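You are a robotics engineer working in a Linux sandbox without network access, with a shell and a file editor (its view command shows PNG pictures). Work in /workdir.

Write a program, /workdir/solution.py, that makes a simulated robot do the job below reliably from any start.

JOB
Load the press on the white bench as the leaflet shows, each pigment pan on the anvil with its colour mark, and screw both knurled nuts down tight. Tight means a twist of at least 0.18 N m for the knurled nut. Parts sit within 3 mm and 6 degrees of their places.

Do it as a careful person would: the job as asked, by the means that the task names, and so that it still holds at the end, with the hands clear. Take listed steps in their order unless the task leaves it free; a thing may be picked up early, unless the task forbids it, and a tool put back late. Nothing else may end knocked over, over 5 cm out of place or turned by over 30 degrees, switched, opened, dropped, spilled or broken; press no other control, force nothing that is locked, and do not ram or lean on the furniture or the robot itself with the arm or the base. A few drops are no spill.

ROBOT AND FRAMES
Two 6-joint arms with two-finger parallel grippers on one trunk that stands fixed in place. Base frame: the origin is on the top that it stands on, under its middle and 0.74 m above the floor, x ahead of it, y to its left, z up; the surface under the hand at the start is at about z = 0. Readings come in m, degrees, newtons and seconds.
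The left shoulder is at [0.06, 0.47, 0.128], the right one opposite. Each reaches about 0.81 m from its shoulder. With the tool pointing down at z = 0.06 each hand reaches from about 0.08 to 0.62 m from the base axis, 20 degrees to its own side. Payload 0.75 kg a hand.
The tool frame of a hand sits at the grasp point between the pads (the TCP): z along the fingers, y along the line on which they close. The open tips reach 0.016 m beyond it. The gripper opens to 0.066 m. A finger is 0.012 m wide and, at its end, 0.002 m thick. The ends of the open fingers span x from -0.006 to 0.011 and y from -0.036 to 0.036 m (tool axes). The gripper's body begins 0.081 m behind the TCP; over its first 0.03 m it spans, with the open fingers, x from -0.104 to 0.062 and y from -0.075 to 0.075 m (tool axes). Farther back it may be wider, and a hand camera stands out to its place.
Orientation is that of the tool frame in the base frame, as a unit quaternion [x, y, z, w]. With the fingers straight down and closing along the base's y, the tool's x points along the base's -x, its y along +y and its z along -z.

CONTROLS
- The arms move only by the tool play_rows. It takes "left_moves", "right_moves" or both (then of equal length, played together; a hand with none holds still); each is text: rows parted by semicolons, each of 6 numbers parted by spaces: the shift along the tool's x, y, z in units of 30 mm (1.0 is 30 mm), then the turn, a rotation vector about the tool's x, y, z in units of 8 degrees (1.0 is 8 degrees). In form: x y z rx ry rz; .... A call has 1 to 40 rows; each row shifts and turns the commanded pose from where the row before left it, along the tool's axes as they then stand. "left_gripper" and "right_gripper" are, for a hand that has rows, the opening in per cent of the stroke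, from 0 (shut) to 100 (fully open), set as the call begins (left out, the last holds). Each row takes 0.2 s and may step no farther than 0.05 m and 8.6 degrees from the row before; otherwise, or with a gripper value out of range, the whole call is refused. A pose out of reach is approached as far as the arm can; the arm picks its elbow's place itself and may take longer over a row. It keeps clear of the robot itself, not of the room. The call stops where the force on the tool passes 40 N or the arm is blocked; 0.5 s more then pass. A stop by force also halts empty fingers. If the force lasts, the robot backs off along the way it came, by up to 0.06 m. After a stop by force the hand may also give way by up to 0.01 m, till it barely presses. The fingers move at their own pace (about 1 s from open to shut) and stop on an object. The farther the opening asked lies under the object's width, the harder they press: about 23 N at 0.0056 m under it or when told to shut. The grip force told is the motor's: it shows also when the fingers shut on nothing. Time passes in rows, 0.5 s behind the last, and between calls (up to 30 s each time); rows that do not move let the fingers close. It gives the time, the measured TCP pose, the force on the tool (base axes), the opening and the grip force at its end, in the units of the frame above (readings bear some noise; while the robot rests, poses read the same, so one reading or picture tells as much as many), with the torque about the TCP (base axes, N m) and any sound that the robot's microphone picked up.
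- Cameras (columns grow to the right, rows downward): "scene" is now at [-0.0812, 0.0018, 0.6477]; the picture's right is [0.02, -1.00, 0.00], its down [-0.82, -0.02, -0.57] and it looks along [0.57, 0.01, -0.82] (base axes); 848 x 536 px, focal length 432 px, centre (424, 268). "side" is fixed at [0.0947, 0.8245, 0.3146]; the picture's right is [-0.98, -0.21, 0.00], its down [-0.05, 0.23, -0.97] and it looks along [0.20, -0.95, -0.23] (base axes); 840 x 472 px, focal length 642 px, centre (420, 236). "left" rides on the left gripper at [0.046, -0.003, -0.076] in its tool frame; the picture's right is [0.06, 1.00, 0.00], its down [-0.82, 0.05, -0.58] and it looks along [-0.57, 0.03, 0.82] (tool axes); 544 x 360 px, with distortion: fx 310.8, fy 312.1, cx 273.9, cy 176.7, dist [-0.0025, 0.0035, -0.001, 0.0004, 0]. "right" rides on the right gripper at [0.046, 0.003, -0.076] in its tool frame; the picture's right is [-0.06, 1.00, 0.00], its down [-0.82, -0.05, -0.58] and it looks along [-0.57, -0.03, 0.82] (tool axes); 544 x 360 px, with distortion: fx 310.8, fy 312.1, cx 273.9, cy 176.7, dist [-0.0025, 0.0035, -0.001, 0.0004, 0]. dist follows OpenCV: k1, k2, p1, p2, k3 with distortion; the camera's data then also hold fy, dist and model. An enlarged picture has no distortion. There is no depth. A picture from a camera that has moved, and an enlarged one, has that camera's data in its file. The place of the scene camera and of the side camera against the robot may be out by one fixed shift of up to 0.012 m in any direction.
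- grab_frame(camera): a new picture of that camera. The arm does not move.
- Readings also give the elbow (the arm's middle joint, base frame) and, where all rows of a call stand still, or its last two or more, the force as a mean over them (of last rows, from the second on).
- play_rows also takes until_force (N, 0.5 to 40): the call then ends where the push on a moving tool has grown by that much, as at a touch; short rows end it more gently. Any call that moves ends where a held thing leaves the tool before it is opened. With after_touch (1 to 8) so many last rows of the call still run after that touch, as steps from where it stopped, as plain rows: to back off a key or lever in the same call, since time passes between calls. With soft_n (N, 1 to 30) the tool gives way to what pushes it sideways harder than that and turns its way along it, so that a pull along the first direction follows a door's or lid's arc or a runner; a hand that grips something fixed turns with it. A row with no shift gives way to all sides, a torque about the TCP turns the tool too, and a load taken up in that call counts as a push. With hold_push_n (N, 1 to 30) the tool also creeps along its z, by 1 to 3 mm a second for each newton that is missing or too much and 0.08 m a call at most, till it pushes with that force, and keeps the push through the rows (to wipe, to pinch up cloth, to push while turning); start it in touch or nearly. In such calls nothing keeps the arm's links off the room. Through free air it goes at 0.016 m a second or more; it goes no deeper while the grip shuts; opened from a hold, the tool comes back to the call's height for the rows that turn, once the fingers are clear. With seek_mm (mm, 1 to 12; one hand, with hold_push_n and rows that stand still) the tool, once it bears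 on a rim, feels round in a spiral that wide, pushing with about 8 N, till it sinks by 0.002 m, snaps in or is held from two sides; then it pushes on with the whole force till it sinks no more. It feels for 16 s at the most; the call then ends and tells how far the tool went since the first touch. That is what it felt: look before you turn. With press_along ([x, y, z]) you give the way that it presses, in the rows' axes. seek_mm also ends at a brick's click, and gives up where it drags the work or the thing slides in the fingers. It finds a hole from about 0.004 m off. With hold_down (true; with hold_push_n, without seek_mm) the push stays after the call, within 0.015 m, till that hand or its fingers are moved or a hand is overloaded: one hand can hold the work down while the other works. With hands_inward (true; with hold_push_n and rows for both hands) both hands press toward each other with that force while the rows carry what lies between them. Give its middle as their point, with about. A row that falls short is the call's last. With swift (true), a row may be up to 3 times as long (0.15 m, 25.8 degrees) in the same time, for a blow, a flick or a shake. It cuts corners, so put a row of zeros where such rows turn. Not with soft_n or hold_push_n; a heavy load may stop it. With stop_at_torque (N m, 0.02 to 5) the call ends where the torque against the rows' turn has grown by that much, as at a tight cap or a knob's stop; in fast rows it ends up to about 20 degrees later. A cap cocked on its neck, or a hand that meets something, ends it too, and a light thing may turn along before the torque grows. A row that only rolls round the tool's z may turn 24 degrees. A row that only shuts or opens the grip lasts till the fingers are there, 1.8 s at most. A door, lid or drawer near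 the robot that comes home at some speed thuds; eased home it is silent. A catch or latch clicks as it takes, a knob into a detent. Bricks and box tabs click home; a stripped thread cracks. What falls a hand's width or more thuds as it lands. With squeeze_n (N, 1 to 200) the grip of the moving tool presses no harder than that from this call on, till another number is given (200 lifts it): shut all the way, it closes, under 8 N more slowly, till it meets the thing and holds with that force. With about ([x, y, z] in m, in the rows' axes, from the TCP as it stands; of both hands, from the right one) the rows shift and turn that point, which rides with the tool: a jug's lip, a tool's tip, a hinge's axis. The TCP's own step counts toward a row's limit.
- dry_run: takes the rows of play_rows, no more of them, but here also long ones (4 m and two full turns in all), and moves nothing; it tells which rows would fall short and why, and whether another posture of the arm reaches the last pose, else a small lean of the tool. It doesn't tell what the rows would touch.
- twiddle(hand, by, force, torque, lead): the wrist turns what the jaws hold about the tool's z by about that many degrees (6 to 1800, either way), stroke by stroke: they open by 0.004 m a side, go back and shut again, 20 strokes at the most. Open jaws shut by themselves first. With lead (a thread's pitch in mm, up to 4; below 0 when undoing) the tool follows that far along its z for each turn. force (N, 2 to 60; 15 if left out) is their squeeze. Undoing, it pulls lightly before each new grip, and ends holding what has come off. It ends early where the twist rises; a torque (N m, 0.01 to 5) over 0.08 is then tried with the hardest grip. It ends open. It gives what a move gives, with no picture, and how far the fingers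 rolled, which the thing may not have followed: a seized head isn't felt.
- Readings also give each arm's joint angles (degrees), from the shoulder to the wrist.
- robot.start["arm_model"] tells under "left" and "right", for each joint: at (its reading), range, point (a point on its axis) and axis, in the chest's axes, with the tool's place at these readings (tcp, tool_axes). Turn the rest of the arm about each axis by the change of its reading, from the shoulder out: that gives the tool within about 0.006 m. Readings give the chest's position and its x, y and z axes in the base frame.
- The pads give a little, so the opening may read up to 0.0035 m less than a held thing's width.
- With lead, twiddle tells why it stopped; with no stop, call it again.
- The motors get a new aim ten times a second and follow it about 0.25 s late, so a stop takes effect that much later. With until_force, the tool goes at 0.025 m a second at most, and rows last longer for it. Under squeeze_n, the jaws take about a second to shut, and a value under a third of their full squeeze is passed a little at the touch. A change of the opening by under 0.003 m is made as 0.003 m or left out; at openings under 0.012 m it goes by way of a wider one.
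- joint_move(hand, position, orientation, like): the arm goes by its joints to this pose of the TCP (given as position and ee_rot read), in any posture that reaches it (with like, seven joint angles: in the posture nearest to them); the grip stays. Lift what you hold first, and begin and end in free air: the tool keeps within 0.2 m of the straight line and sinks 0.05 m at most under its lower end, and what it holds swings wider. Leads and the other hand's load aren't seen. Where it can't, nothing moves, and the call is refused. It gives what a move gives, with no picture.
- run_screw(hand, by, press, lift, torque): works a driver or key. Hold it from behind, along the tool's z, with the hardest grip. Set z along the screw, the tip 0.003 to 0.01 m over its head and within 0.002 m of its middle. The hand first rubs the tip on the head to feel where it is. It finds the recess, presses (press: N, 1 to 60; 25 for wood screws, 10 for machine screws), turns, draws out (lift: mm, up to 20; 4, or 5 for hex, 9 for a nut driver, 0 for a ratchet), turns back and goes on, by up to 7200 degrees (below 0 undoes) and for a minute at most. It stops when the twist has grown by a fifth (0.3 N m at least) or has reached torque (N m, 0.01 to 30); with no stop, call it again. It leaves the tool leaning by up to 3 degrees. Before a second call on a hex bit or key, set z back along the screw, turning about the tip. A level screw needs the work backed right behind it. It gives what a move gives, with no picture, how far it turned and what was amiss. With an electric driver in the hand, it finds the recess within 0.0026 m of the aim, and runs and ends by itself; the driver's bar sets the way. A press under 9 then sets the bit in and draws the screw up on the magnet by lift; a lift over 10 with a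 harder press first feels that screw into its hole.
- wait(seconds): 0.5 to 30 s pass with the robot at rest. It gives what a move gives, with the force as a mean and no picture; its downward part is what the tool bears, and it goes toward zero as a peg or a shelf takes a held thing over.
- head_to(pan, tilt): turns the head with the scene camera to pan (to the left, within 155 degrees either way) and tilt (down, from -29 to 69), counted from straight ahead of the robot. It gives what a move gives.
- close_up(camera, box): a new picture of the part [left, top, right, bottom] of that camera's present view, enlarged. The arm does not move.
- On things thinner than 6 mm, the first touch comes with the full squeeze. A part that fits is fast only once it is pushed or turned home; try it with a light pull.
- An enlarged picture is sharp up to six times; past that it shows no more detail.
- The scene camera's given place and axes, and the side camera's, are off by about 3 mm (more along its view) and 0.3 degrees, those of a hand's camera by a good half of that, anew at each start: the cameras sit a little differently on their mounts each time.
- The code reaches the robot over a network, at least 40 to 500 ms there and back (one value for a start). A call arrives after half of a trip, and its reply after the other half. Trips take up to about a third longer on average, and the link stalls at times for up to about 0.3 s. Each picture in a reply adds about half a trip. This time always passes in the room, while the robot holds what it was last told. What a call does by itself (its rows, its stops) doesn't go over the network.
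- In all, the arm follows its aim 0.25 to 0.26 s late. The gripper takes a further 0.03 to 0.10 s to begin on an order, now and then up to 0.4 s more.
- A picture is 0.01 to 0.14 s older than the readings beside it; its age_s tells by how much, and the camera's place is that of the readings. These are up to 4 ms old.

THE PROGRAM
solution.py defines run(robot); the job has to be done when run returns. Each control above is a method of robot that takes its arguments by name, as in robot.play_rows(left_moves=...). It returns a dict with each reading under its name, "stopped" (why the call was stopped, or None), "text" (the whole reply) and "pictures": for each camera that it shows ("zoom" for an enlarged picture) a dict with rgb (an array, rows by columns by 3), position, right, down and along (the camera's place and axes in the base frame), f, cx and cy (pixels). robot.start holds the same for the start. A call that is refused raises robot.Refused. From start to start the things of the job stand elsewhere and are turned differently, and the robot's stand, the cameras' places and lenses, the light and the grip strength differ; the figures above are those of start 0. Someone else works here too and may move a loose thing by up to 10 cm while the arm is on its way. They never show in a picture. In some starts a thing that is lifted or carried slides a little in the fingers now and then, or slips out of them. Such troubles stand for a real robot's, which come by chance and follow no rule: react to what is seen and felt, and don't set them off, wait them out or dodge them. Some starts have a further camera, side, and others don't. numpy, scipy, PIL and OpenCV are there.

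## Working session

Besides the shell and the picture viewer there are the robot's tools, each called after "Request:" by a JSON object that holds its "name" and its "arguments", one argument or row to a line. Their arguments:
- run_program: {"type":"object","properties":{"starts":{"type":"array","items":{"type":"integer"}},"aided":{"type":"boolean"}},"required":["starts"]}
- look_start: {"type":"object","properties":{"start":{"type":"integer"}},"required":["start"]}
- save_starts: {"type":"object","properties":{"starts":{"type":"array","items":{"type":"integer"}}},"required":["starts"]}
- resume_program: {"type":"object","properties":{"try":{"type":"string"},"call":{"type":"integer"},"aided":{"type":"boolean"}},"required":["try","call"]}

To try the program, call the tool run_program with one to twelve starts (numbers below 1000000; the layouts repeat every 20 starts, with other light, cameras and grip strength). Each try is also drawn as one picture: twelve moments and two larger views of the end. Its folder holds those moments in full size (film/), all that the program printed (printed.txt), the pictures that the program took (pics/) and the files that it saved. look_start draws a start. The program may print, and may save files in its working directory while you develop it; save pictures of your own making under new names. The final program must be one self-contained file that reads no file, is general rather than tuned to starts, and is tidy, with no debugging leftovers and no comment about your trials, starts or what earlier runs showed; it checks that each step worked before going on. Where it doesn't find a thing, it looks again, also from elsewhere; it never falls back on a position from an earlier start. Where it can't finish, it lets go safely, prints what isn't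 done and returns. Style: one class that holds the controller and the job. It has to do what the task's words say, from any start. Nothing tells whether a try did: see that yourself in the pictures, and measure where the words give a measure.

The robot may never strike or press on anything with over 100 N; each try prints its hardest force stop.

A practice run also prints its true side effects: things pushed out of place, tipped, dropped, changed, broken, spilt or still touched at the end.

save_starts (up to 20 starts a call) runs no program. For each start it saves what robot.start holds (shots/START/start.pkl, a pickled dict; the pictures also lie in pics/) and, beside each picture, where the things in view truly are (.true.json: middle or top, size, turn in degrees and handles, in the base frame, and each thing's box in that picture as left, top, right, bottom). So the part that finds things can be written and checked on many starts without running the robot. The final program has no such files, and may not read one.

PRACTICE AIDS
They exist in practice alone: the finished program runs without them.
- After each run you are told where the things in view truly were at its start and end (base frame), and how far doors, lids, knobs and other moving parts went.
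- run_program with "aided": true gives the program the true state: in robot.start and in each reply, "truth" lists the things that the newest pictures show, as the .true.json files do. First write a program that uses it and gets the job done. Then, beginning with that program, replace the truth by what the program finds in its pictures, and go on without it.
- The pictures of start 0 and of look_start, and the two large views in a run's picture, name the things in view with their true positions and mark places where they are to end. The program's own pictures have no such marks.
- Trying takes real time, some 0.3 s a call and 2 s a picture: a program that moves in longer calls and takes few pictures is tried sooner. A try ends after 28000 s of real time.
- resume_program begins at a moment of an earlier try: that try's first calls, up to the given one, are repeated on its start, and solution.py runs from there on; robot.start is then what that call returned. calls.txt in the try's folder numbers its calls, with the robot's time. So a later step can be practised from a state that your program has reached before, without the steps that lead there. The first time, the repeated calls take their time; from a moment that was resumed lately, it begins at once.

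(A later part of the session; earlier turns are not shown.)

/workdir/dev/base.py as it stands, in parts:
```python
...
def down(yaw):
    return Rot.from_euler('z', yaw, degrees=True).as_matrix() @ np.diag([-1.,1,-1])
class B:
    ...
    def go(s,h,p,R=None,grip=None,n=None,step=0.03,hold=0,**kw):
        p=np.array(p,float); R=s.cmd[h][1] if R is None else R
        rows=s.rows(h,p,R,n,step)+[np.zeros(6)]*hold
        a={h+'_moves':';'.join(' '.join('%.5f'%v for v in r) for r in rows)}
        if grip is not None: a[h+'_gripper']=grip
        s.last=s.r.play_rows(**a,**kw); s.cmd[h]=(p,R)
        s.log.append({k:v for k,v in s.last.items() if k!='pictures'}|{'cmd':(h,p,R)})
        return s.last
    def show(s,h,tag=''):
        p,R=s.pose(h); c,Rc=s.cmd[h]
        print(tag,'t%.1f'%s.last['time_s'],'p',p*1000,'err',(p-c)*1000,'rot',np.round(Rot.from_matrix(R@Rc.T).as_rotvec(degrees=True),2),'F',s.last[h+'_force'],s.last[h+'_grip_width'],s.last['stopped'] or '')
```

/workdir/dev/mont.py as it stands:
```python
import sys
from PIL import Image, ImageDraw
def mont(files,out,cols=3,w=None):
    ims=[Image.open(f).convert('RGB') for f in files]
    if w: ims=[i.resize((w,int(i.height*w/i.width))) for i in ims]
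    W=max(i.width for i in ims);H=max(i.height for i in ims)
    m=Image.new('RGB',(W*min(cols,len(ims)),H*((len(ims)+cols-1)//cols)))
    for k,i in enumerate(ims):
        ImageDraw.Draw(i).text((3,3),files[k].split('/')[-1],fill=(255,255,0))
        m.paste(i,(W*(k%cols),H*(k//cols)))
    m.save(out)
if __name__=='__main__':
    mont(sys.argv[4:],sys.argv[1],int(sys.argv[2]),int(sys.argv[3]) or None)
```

View /tmp/a.png

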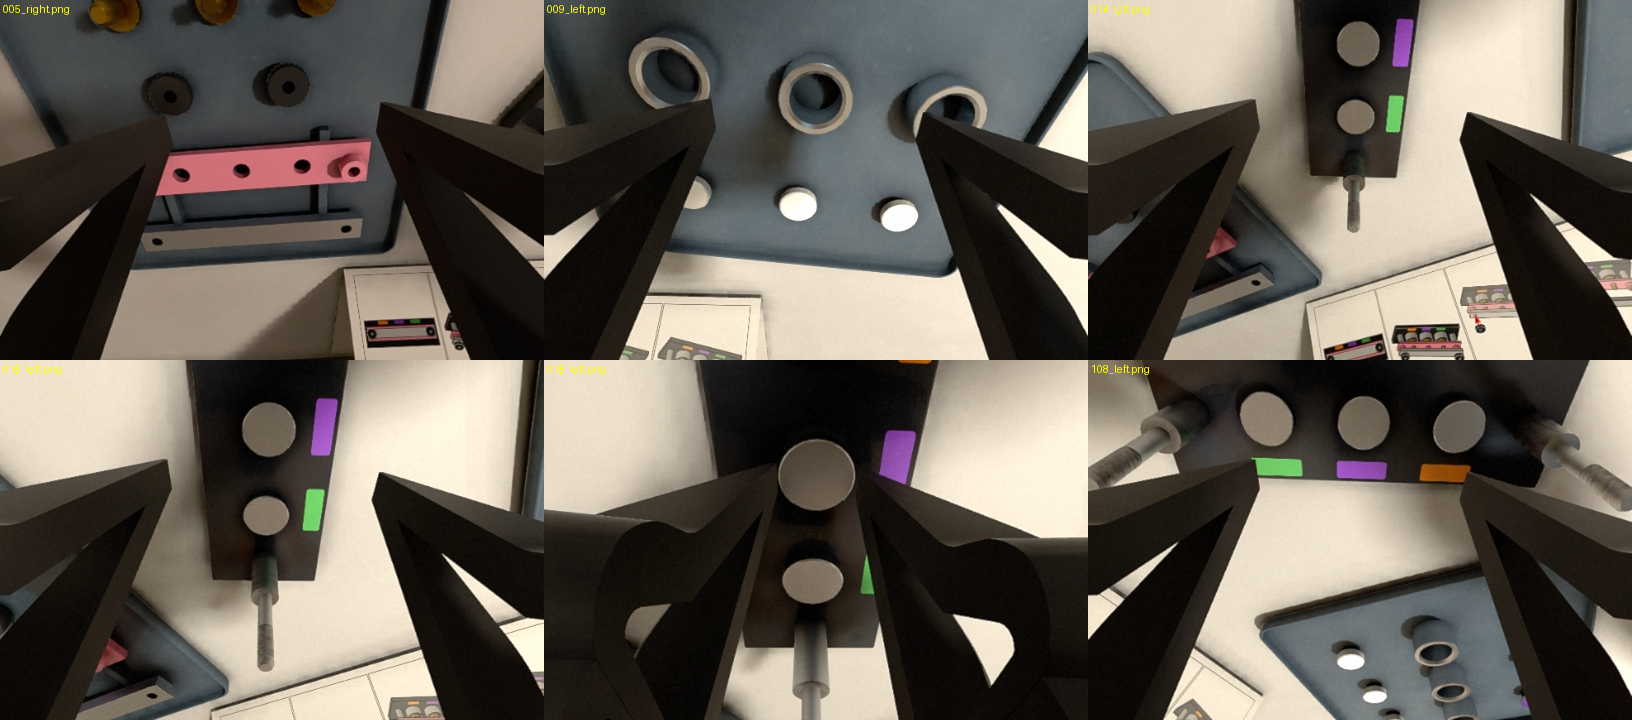

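View /tmp/b.png

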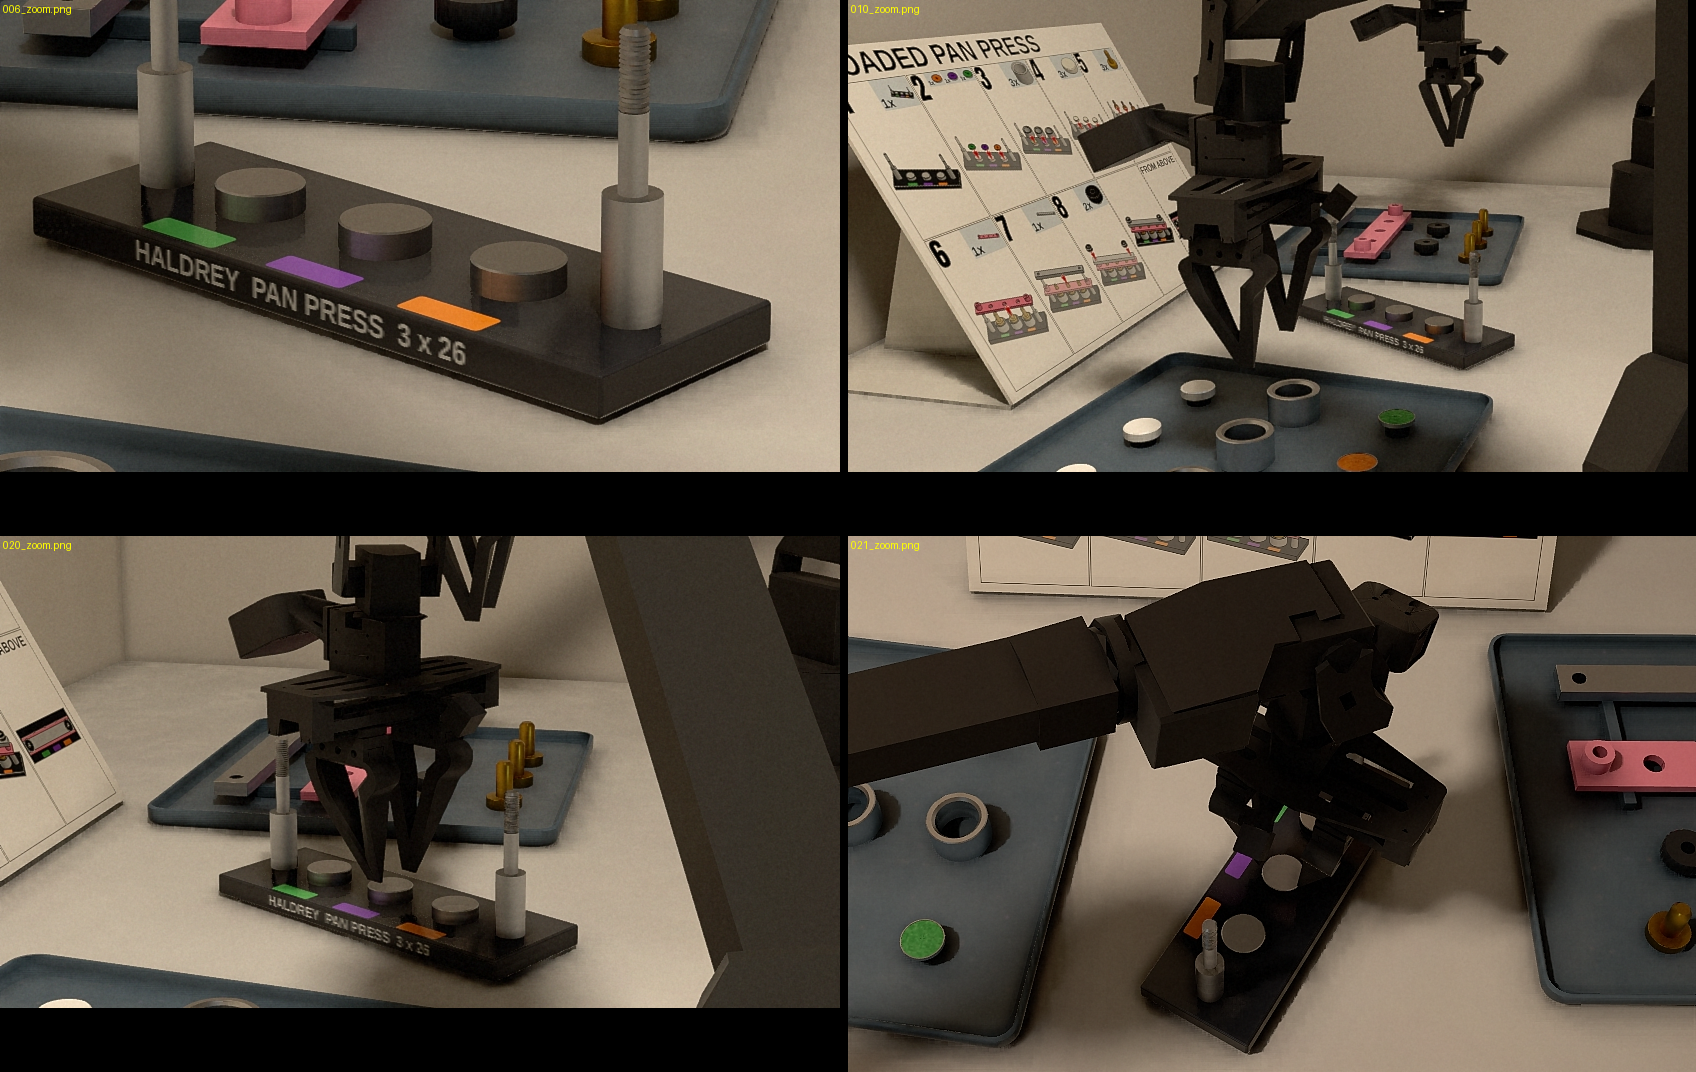

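```bash
cd /workdir; cat > dev/kin.py <<'E'
import numpy as np
from scipy.spatial.transform import Rotation as Rot
class Kin:
    def __init__(s,m,chest):
        k=[i for i,(a,b) in enumerate(m['range']) if b>a]
        s.k=k; s.q0=np.radians(np.array(m['at'])[k]); s.pt=np.array(m['point'])[k]+chest
        ax=np.array(m['axis'])[k]; s.ax=ax/np.linalg.norm(ax,axis=1)[:,None]
        s.p0=np.array(m['tcp'])+chest; s.R0=Rot.from_matrix(np.array(m['tool_axes']).T).as_matrix()
    def fk(s,q):
        R=np.eye(3);t=np.zeros(3);A=[];P=[]
        for a,p,d in zip(s.ax,s.pt,q-s.q0):
            A.append(R@a);P.append(R@p+t)
            r=Rot.from_rotvec(a*d).as_matrix(); t=t+R@(p-r@p); R=R@r
        p=R@s.p0+t; A=np.array(A)
        return p,R@s.R0,np.vstack([np.cross(A,p-np.array(P)).T,A.T])
    def ik(s,p,R,q):
        q=np.array(q,float)
        for i in range(30):
            a,b,J=s.fk(q); e=np.r_[p-a,Rot.from_matrix(R@b.T).as_rotvec()]
            if abs(e).max()<1e-7: break
            d=np.linalg.solve(J,e); q+=d*min(1,0.3/abs(d).max())
        return q
E
cat > dev/an1.py <<'E'
import sys; sys.path.insert(0,'/workdir/dev')
from kin import *; import pickle
import matplotlib; matplotlib.use('Agg'); import matplotlib.pyplot as plt
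np.set_printoptions(precision=2, suppress=True, linewidth=200)
s=pickle.load(open('shots/0/start.pkl','rb')); L=pickle.load(open('runs/003_start0/log.pkl','rb'))
K=Kin(s['arm_model']['left'],np.array([0,0,.128]))
Q=[];C=[];J=[]
for l in L:
    if l['cmd'][0]!='left': continue
    qr=np.radians(np.array(l['left_joint angles'])[K.k])
    q=K.ik(np.array(l['left_position']),Rot.from_quat(l['left_ee_rot']).as_matrix(),qr); c=K.ik(*l['cmd'][1:],qr)
    Q.append(np.degrees(q));C.append(np.degrees(c));J.append(np.degrees(qr))
Q=np.array(Q);C=np.array(C);J=np.array(J)
print((Q-J).mean(0),(Q-J).std(0))
f,a=plt.subplots(6,1,figsize=(14,12))
for i in range(6): a[i].plot(C[7:-2,i],'.-');a[i].plot(Q[7:-2,i],'.-');a[i].plot(J[7:-2,i],'.');a[i].grid()
plt.tight_layout();plt.savefig('/tmp/a.png',dpi=80)
print((C-Q)[:8]);print((C-Q)[-2:]); print(K.fk(np.radians(Q[20]))[2]*1000*np.pi/180)
E
python3 dev/an1.py
```

```text
Traceback (most recent call last):
  File "/workdir/dev/an1.py", line 3, in <module>
    import matplotlib; matplotlib.use('Agg'); import matplotlib.pyplot as plt
    ^^^^^^^^^^^^^^^^^
ModuleNotFoundError: No module named 'matplotlib'
```

View /tmp/a.png

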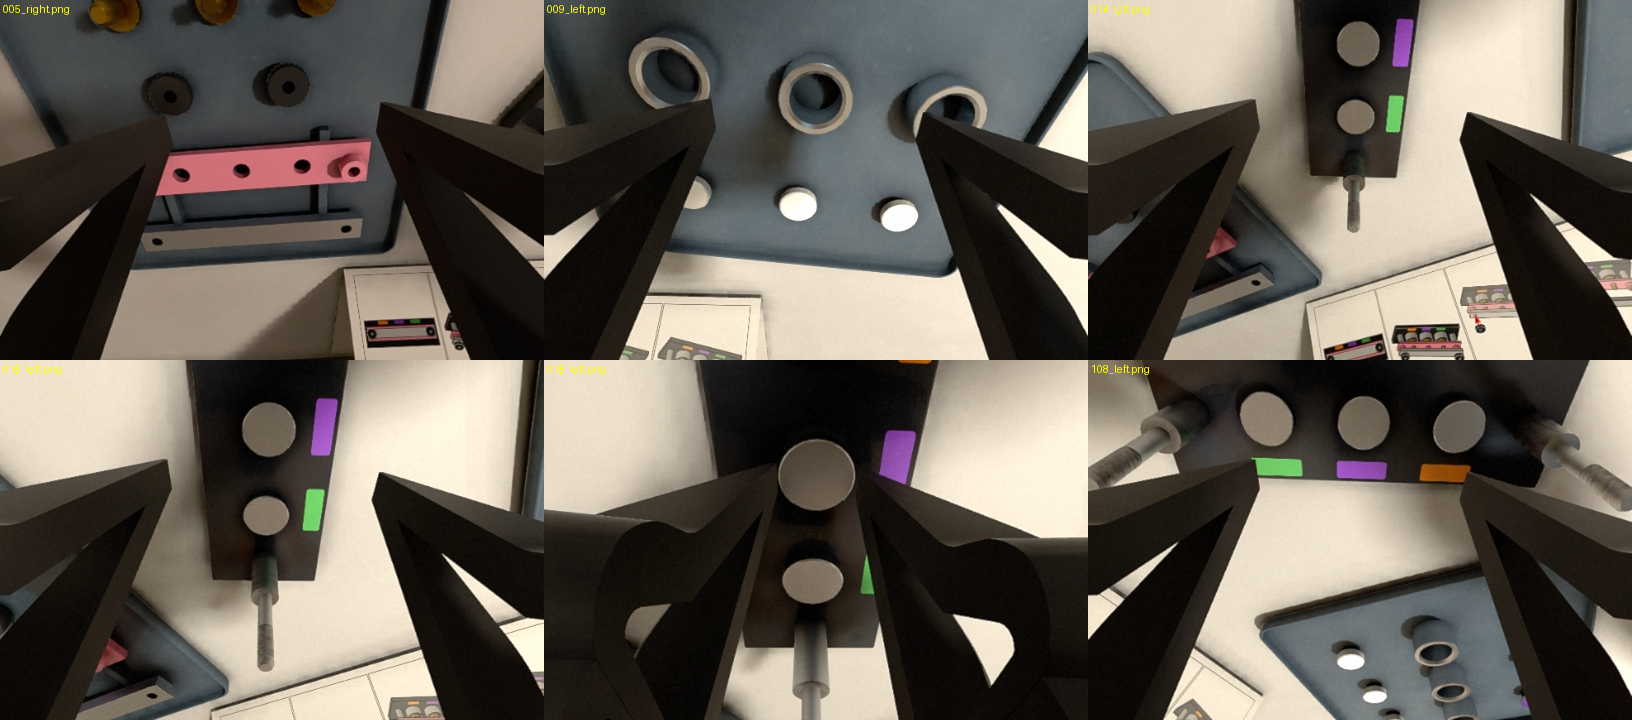

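```bash
cd /workdir; cat > dev/plot.py <<'E'
import cv2, numpy as np
COL=[(200,0,0),(0,0,220),(0,150,0),(160,0,160),(0,140,200),(90,90,90)]
def plot(panels,out,W=1200,H=160,titles=None):
    im=np.full((H*len(panels),W,3),255,np.uint8)
    for k,ser in enumerate(panels):
        ser=[(np.arange(len(s)),np.array(s,float)) if not isinstance(s,tuple) else (np.array(s[0],float),np.array(s[1],float)) for s in ser]
        lo=min(np.nanmin(s[1]) for s in ser);hi=max(np.nanmax(s[1]) for s in ser)+1e-9
        x0=min(s[0].min() for s in ser);x1=max(s[0].max() for s in ser)+1e-9
        for t in np.linspace(lo,hi,5):
            y=int(k*H+H-10-(t-lo)/(hi-lo)*(H-20)); cv2.line(im,(60,y),(W,y),(220,220,220)); cv2.putText(im,'%.2f'%t,(2,y+4),0,0.4,(0,0,0))
        for j,(x,y) in enumerate(ser):
            P=np.c_[65+(x-x0)/(x1-x0)*(W-75),k*H+H-10-(y-lo)/(hi-lo)*(H-20)]; P=P[np.isfinite(P).all(1)].astype(int)
            if (np.diff(x)>=0).all(): cv2.polylines(im,[P],False,COL[j%6],1,cv2.LINE_AA)
            for p in P: cv2.circle(im,tuple(p),2,COL[j%6],-1)
        if titles: cv2.putText(im,str(titles[k])+' x:%.2f..%.2f'%(x0,x1),(70,k*H+20),0,0.45,(0,0,0))
    cv2.imwrite(out,im)
E
sed -i 's/^import matplotlib.*/from plot import plot/; /^f,a=/d; /^plt/d; s/^for i in range(6): a.*/plot([[C[7:-2,i],Q[7:-2,i],J[7:-2,i]] for i in range(6)],"\/tmp\/a.png")/' dev/an1.py; python3 dev/an1.py
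```

```text
[ 0.   -0.    0.01 -0.01  0.01  0.02] [0.03 0.07 0.1  0.05 0.1  0.06]
[[ 0.03 -0.01  0.01 -0.16  0.01  0.12]
 [ 0.02 -0.03  0.06 -0.16 -0.02  0.11]
 [ 0.03 -0.04  0.08 -0.16 -0.02  0.12]
 [-0.12 -0.05  0.54 -0.1  -0.26 -0.19]
 [-0.02 -0.72 -0.53 -0.12  0.43 -0.1 ]
 [ 0.04 -0.09  0.22  0.09 -0.05  0.03]
 [ 0.01 -1.87  0.97  0.04 -0.41  0.19]
 [-0.04 -1.3   1.69  0.1  -1.05  0.13]]
[[-0.   -1.24  2.37  0.15 -1.3  -0.  ]
 [-0.09 -1.99  1.28  0.33 -0.71 -0.14]]
[[ -8.83  -0.59  -1.75  -3.13  -1.51   0.  ]
 [ -4.25   1.22   3.65  -1.5    3.14   0.  ]
 [ -0.    -9.8   -5.19  -0.01   0.01   0.  ]
 [  0.    15.73  15.73  -7.52  15.73  -0.  ]
 [  0.     7.56   7.56  15.64   7.56  -0.07]
 [-17.45   0.     0.     1.88   0.04  17.45]]
```

View /tmp/a.png

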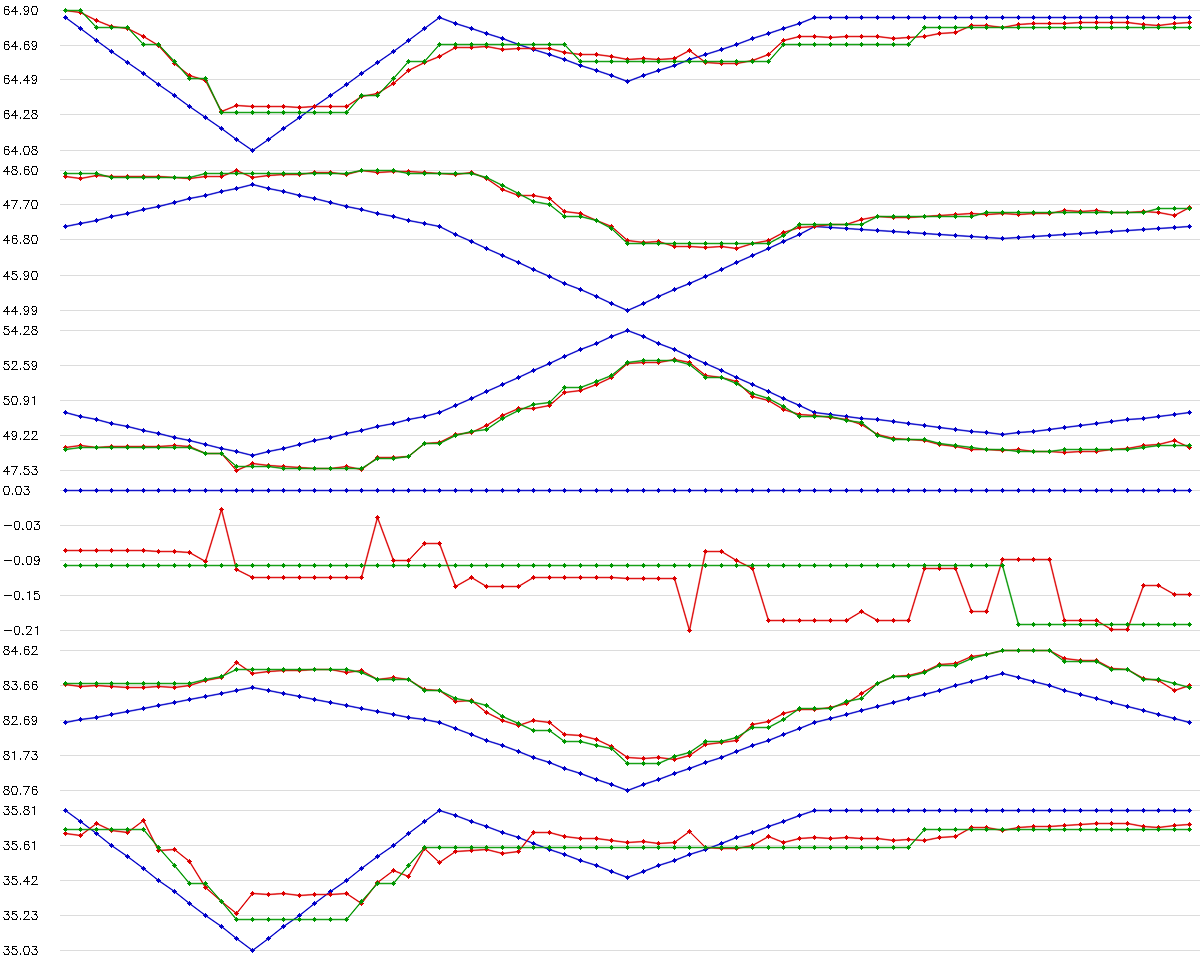

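```bash
cd /workdir; cat >> dev/an1.py <<'E'
T=[]
for l,q in zip([l for l in L if l['cmd'][0]=='left'],Q):
    T.append(K.fk(np.radians(q))[2].T@np.r_[l['left_force'],l['left_ft_torque']])
T=np.array(T)
plot([p for i in (0,1,2,4) for p in ([(C-Q)[:,i]],[-T[:,i]])],'/tmp/a.png',H=130,titles=['e0','t0','e1','t1','e2','t2','e4','t4'])
E
python3 dev/an1.py >/dev/null
```

```text
(no output)
```

View /tmp/a.png

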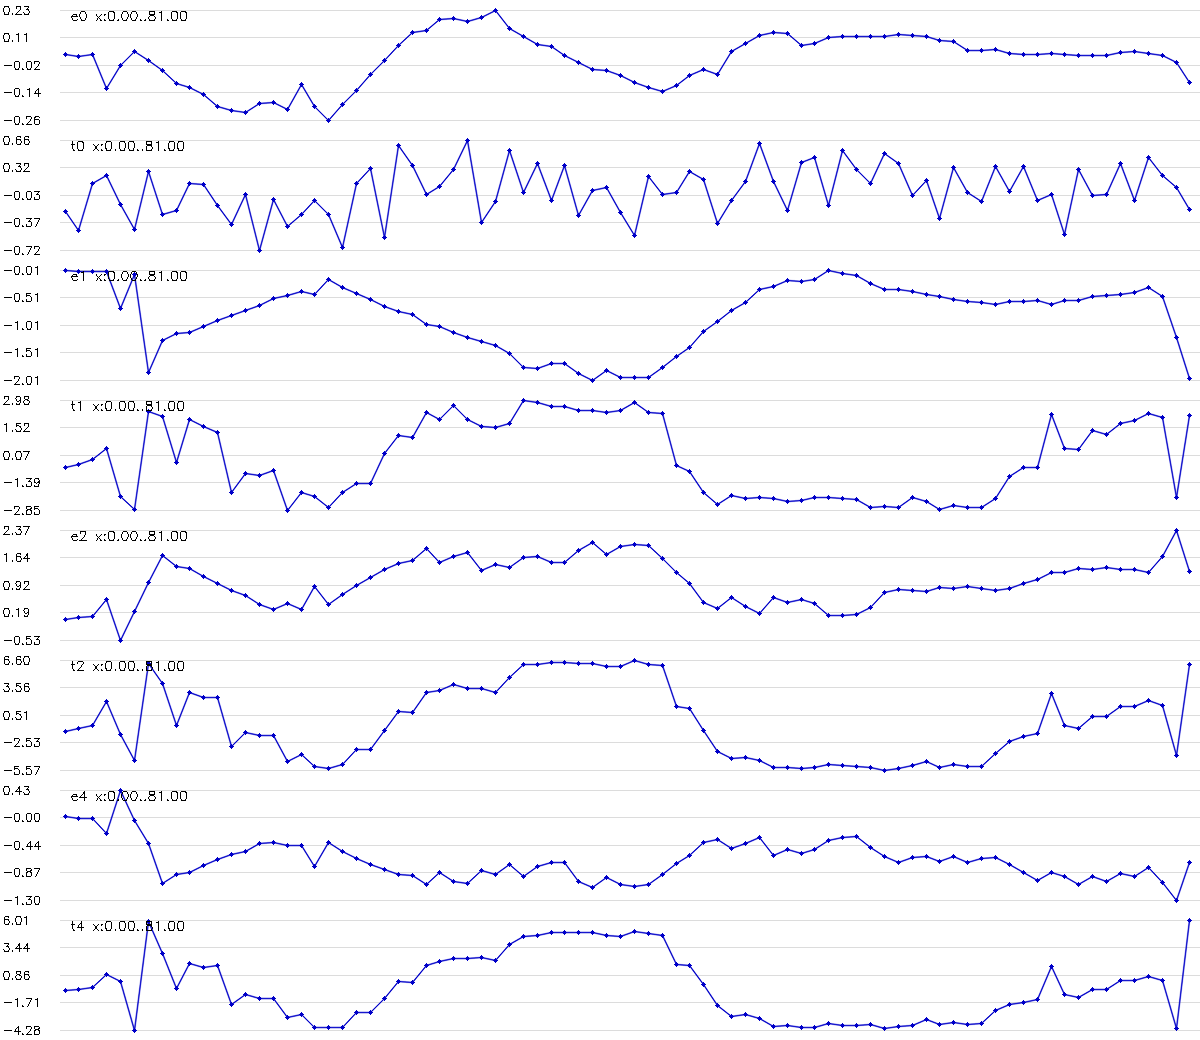

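```bash
cd /workdir; cat dev/base.py > solution.py; cat >> solution.py <<'E'
def box_at(pic,P,zoom):
    d=np.array(P)-pic['position']; z=d@pic['along']
    u=pic['cx']+pic['f']*(d@pic['right'])/z; v=pic['cy']+pic['f']*(d@pic['down'])/z
    H,W=pic['rgb'].shape[:2]; w,h=W/zoom,H/zoom
    l=np.clip(u-w/2,0,W-w); t=np.clip(v-h/2,0,H-h)
    return [int(l),int(t),int(l+w),int(t+h)]
def run(robot):
    b=B(robot); side=robot.start['pictures']['side']
    def Z(cam,box,tag):
        robot.close_up(camera=cam,box=box); print(tag)
    for P,t in (([0.265,0.32,0.015],'pan'),([0.345,0.31,0.015],'collar'),([0.424,0.3,0.014],'tile'),([0.30,-0.27,0.02],'nut'),([0.42,-0.25,0.02],'plate'),([0.225,0.005,0.07],'post')):
        Z('side',box_at(side,P,8),t)
    # fingers against the bench
    b.go('left',[0.2,0.1,0.12],down(-90));
    b.go('right',[0.3,-0.3,0.15],down(0));
    for g in (100,70,40,15):
        b.go('left',[0.2,0.1,0.12],grip=g,hold=5); b.show('left'); robot.grab_frame(camera='left'); Z('left',[0,40,272,220],'f'); Z('left',[272,40,544,220],'f')
    b.go('left',[0.2,0.1,0.12],grip=100,hold=5)
    def over(h,P,z,yaw=0,zoom=3):
        b.go(h,[P[0],P[1],z],down(yaw),hold=2); b.show(h)
        pic=robot.grab_frame(camera=h)['pictures'][h]
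        Z(h,box_at(pic,P,zoom),'over')
    b.go('left',[0.257,0.248,0.12],down(0))
    over('left',[0.257,0.248,0.017],0.05)
    over('left',[0.336,0.238,0.026],0.06,zoom=2.2)
    over('left',[0.415,0.229,0.017],0.05)
    b.go('left',[0.3,0.25,0.15])
    over('right',[0.272,-0.325,0.02],0.07)
    over('right',[0.324,-0.284,0.019],0.06)
    over('right',[0.389,-0.322,0.02],0.06,zoom=2)
    over('right',[0.388,-0.24,0.03],0.065,zoom=2.5)
    over('right',[0.455,-0.24,0.023],0.065,zoom=2.5)
    b.go('right',[0.40,-0.32,0.14]); robot.grab_frame(camera='right')
    b.go('right',[0.3,-0.3,0.15],down(0));
    b.go('left',[0.297,-0.035,0.15],down(-29))
    over('left',[0.297+0.083*0.875,-0.035-0.083*0.485,0.088],0.14,yaw=-29,zoom=3)
    over('left',[0.297,-0.035,0.02],0.15,yaw=61,zoom=1.5)
    pickle.dump(b.log,open('log.pkl','wb'))
E
```

```text
(no output)
```

Request:
{"name": "run_program", "arguments": {
  "starts": [0]
}}

```text
start 0: the program ran to its end; ended at 51 s after 61 calls; force stops 0; side effects: none; picture: runs/004_start0/film.png
truly, at the start (base frame, m): three pan press middle [0.297, -0.035, 0.046], turned 151.0 degrees; pan of loose green pigment middle [0.248, 0.177, 0.015], turned -97.0 degrees; die collar middle [0.345, 0.31, 0.015], turned -97.0 degrees; pressing tile middle [0.424, 0.3, 0.014], turned -97.0 degrees; brass plunger middle [0.27, -0.265, 0.021], turned -89.0 degrees; pan of loose purple pigment middle [0.265, 0.32, 0.015], turned -97.0 degrees; die collar middle [0.336, 0.238, 0.015], turned -97.0 degrees; pressing tile middle [0.415, 0.229, 0.014], turned -97.0 degrees; brass plunger middle [0.272, -0.325, 0.021], turned -89.0 degrees; pan of loose orange pigment middle [0.257, 0.248, 0.015], turned -97.0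 degrees; die collar middle [0.327, 0.167, 0.015], turned -97.0 degrees; pressing tile middle [0.407, 0.157, 0.014], turned -97.0 degrees; brass plunger middle [0.273, -0.385, 0.021], turned -89.0 degrees; guide plate middle [0.389, -0.322, 0.022], turned -89.0 degrees; pressure bar middle [0.457, -0.321, 0.018], turned -89.0 degrees; knurled nut middle [0.324, -0.284, 0.012], turned -89.0 degrees
truly, at the end (base frame, m): three pan press middle [0.297, -0.035, 0.046], turned 151.0 degrees; pan of loose green pigment middle [0.248, 0.177, 0.015], turned -97.0 degrees; die collar middle [0.345, 0.31, 0.015], turned -97.0 degrees; pressing tile middle [0.424, 0.3, 0.014], turned -97.0 degrees; brass plunger middle [0.27, -0.265, 0.021], turned -89.0 degrees; pan of loose purple pigment middle [0.265, 0.32, 0.015], turned -97.0 degrees; die collar middle [0.336, 0.238, 0.015], turned -97.0 degrees; pressing tile middle [0.415, 0.229, 0.014], turned -97.0 degrees; brass plunger middle [0.272, -0.325, 0.021], turned -89.0 degrees; pan of loose orange pigment middle [0.257, 0.248, 0.015], turned -97.0 degrees; die collar middle [0.327, 0.167, 0.015], turned -97.0 degrees; pressing tile middle [0.407, 0.157, 0.014], turned -97.0 degrees; brass plunger middle [0.273, -0.385, 0.021], turned -89.0 degrees; guide plate middle [0.389, -0.322, 0.022], turned -89.0 degrees; pressure bar middle [0.457, -0.321, 0.018], turned -89.0 degrees; knurled nut middle [0.324, -0.284, 0.012], turned -89.0 degrees
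pan
collar
tile
nut
plate
post
 t8.2 p [202.1  99.6 123.7] err [ 2.1 -0.4  3.7] rot [-0.49 -0.32  0.4 ] F [0.9, -0.8, 3.9] 0.066 
f
f
 t11.1 p [202.1  99.6 123.1] err [ 2.1 -0.4  3.1] rot [-0.49 -0.65  0.16] F [0.1, 1.0, 2.8] 0.0459 
f
f
 t13.6 p [201.9  99.9 122.6] err [ 1.9 -0.1  2.6] rot [-0.4  -0.57 -0.08] F [1.0, -1.2, 1.6] 0.0261 
f
f
 t16.2 p [201.9  99.8 122.1] err [ 1.9 -0.2  2.1] rot [-0.32 -0.49 -0.08] F [-1.6, 4.1, -0.6] 0.0099 
f
f
 t24.4 p [258.9 245.3  55.3] err [ 1.9 -2.7  5.3] rot [-0.46 -0.34 -0.23] F [0.8, -0.8, 4.6] 0.066 
over
 t26.3 p [333.6 238.5  59.9] err [-2.4  0.5 -0.1] rot [-0.11  0.23  0.  ] F [-8.0, 7.2, -2.2] 0.066 
over
 t28.3 p [412.2 229.5  50.4] err [-2.8  0.5  0.4] rot [-0.11  0.34  0.11] F [-11.1, 6.5, -1.3] 0.066 
over
 t32.0 p [ 272.4 -323.2   72.5] err [0.4 1.8 2.5] rot [ 0.57 -0.34  0.11] F [3.5, 1.4, 3.7] 0.066 
over
 t34.0 p [ 321.7 -285.3   61.1] err [-2.3 -1.3  1.1] rot [0.34 0.   0.  ] F [-6.8, -4.1, -0.6] 0.066 
over
 t36.0 p [ 386.2 -321.5   61.3] err [-2.8  0.5  1.3] rot [0.46 0.   0.  ] F [-8.8, -2.8, -1.4] 0.066 
over
 t37.9 p [ 386.2 -239.6   66.8] err [-1.8  0.4  1.8] rot [0.57 0.   0.11] F [-7.8, -6.9, -1.2] 0.066 
over
 t39.9 p [ 453.1 -238.5   65.7] err [-1.9  1.5  0.7] rot [ 0.46  0.11 -0.11] F [-11.3, -5.8, -2.4] 0.066 
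over
 t47.0 p [302.  -39.4 148.4] err [-67.625  35.855   8.4  ] rot [0.   0.   0.04] F [-3.5, 7.0, 0.7] 0.066 
over
 t50.8 p [232.8   0.5 147.9] err [-64.2  35.5  -2.1] rot [ 0.98 -0.09  0.02] F [7.0, -19.4, 1.8] 0.066 
over
```

```bash
cd /workdir; d=$(ls -d runs/* | tail -1); cd $d/pics; ls *.png | tr '\n' ' '; python3 ../../../dev/mont.py /tmp/a.png 2 0 00[1-6]_zoom.png; Z=$(ls *zoom.png | tail -10); python3 ../../../dev/mont.py /tmp/b.png 3 0 $(echo $Z | cut -d' ' -f1-9)
```

```text
000_left.png 000_right.png 000_scene.png 000_side.png 001_zoom.png 002_zoom.png 003_zoom.png 004_zoom.png 005_zoom.png 006_zoom.png 011_left.png 012_zoom.png 013_zoom.png 015_left.png 016_zoom.png 018_zoom.png 020_left.png 021_zoom.png 022_zoom.png 024_left.png 025_zoom.png 027_zoom.png 032_left.png 033_zoom.png 035_left.png 036_zoom.png 039_left.png 040_zoom.png 043_right.png 044_zoom.png 047_right.png 048_zoom.png 050_right.png 051_zoom.png 053_right.png 054_zoom.png 057_right.png 058_zoom.png 060_right.png 065_left.png 066_zoom.png 068_left.png 069_zoom.png 
```

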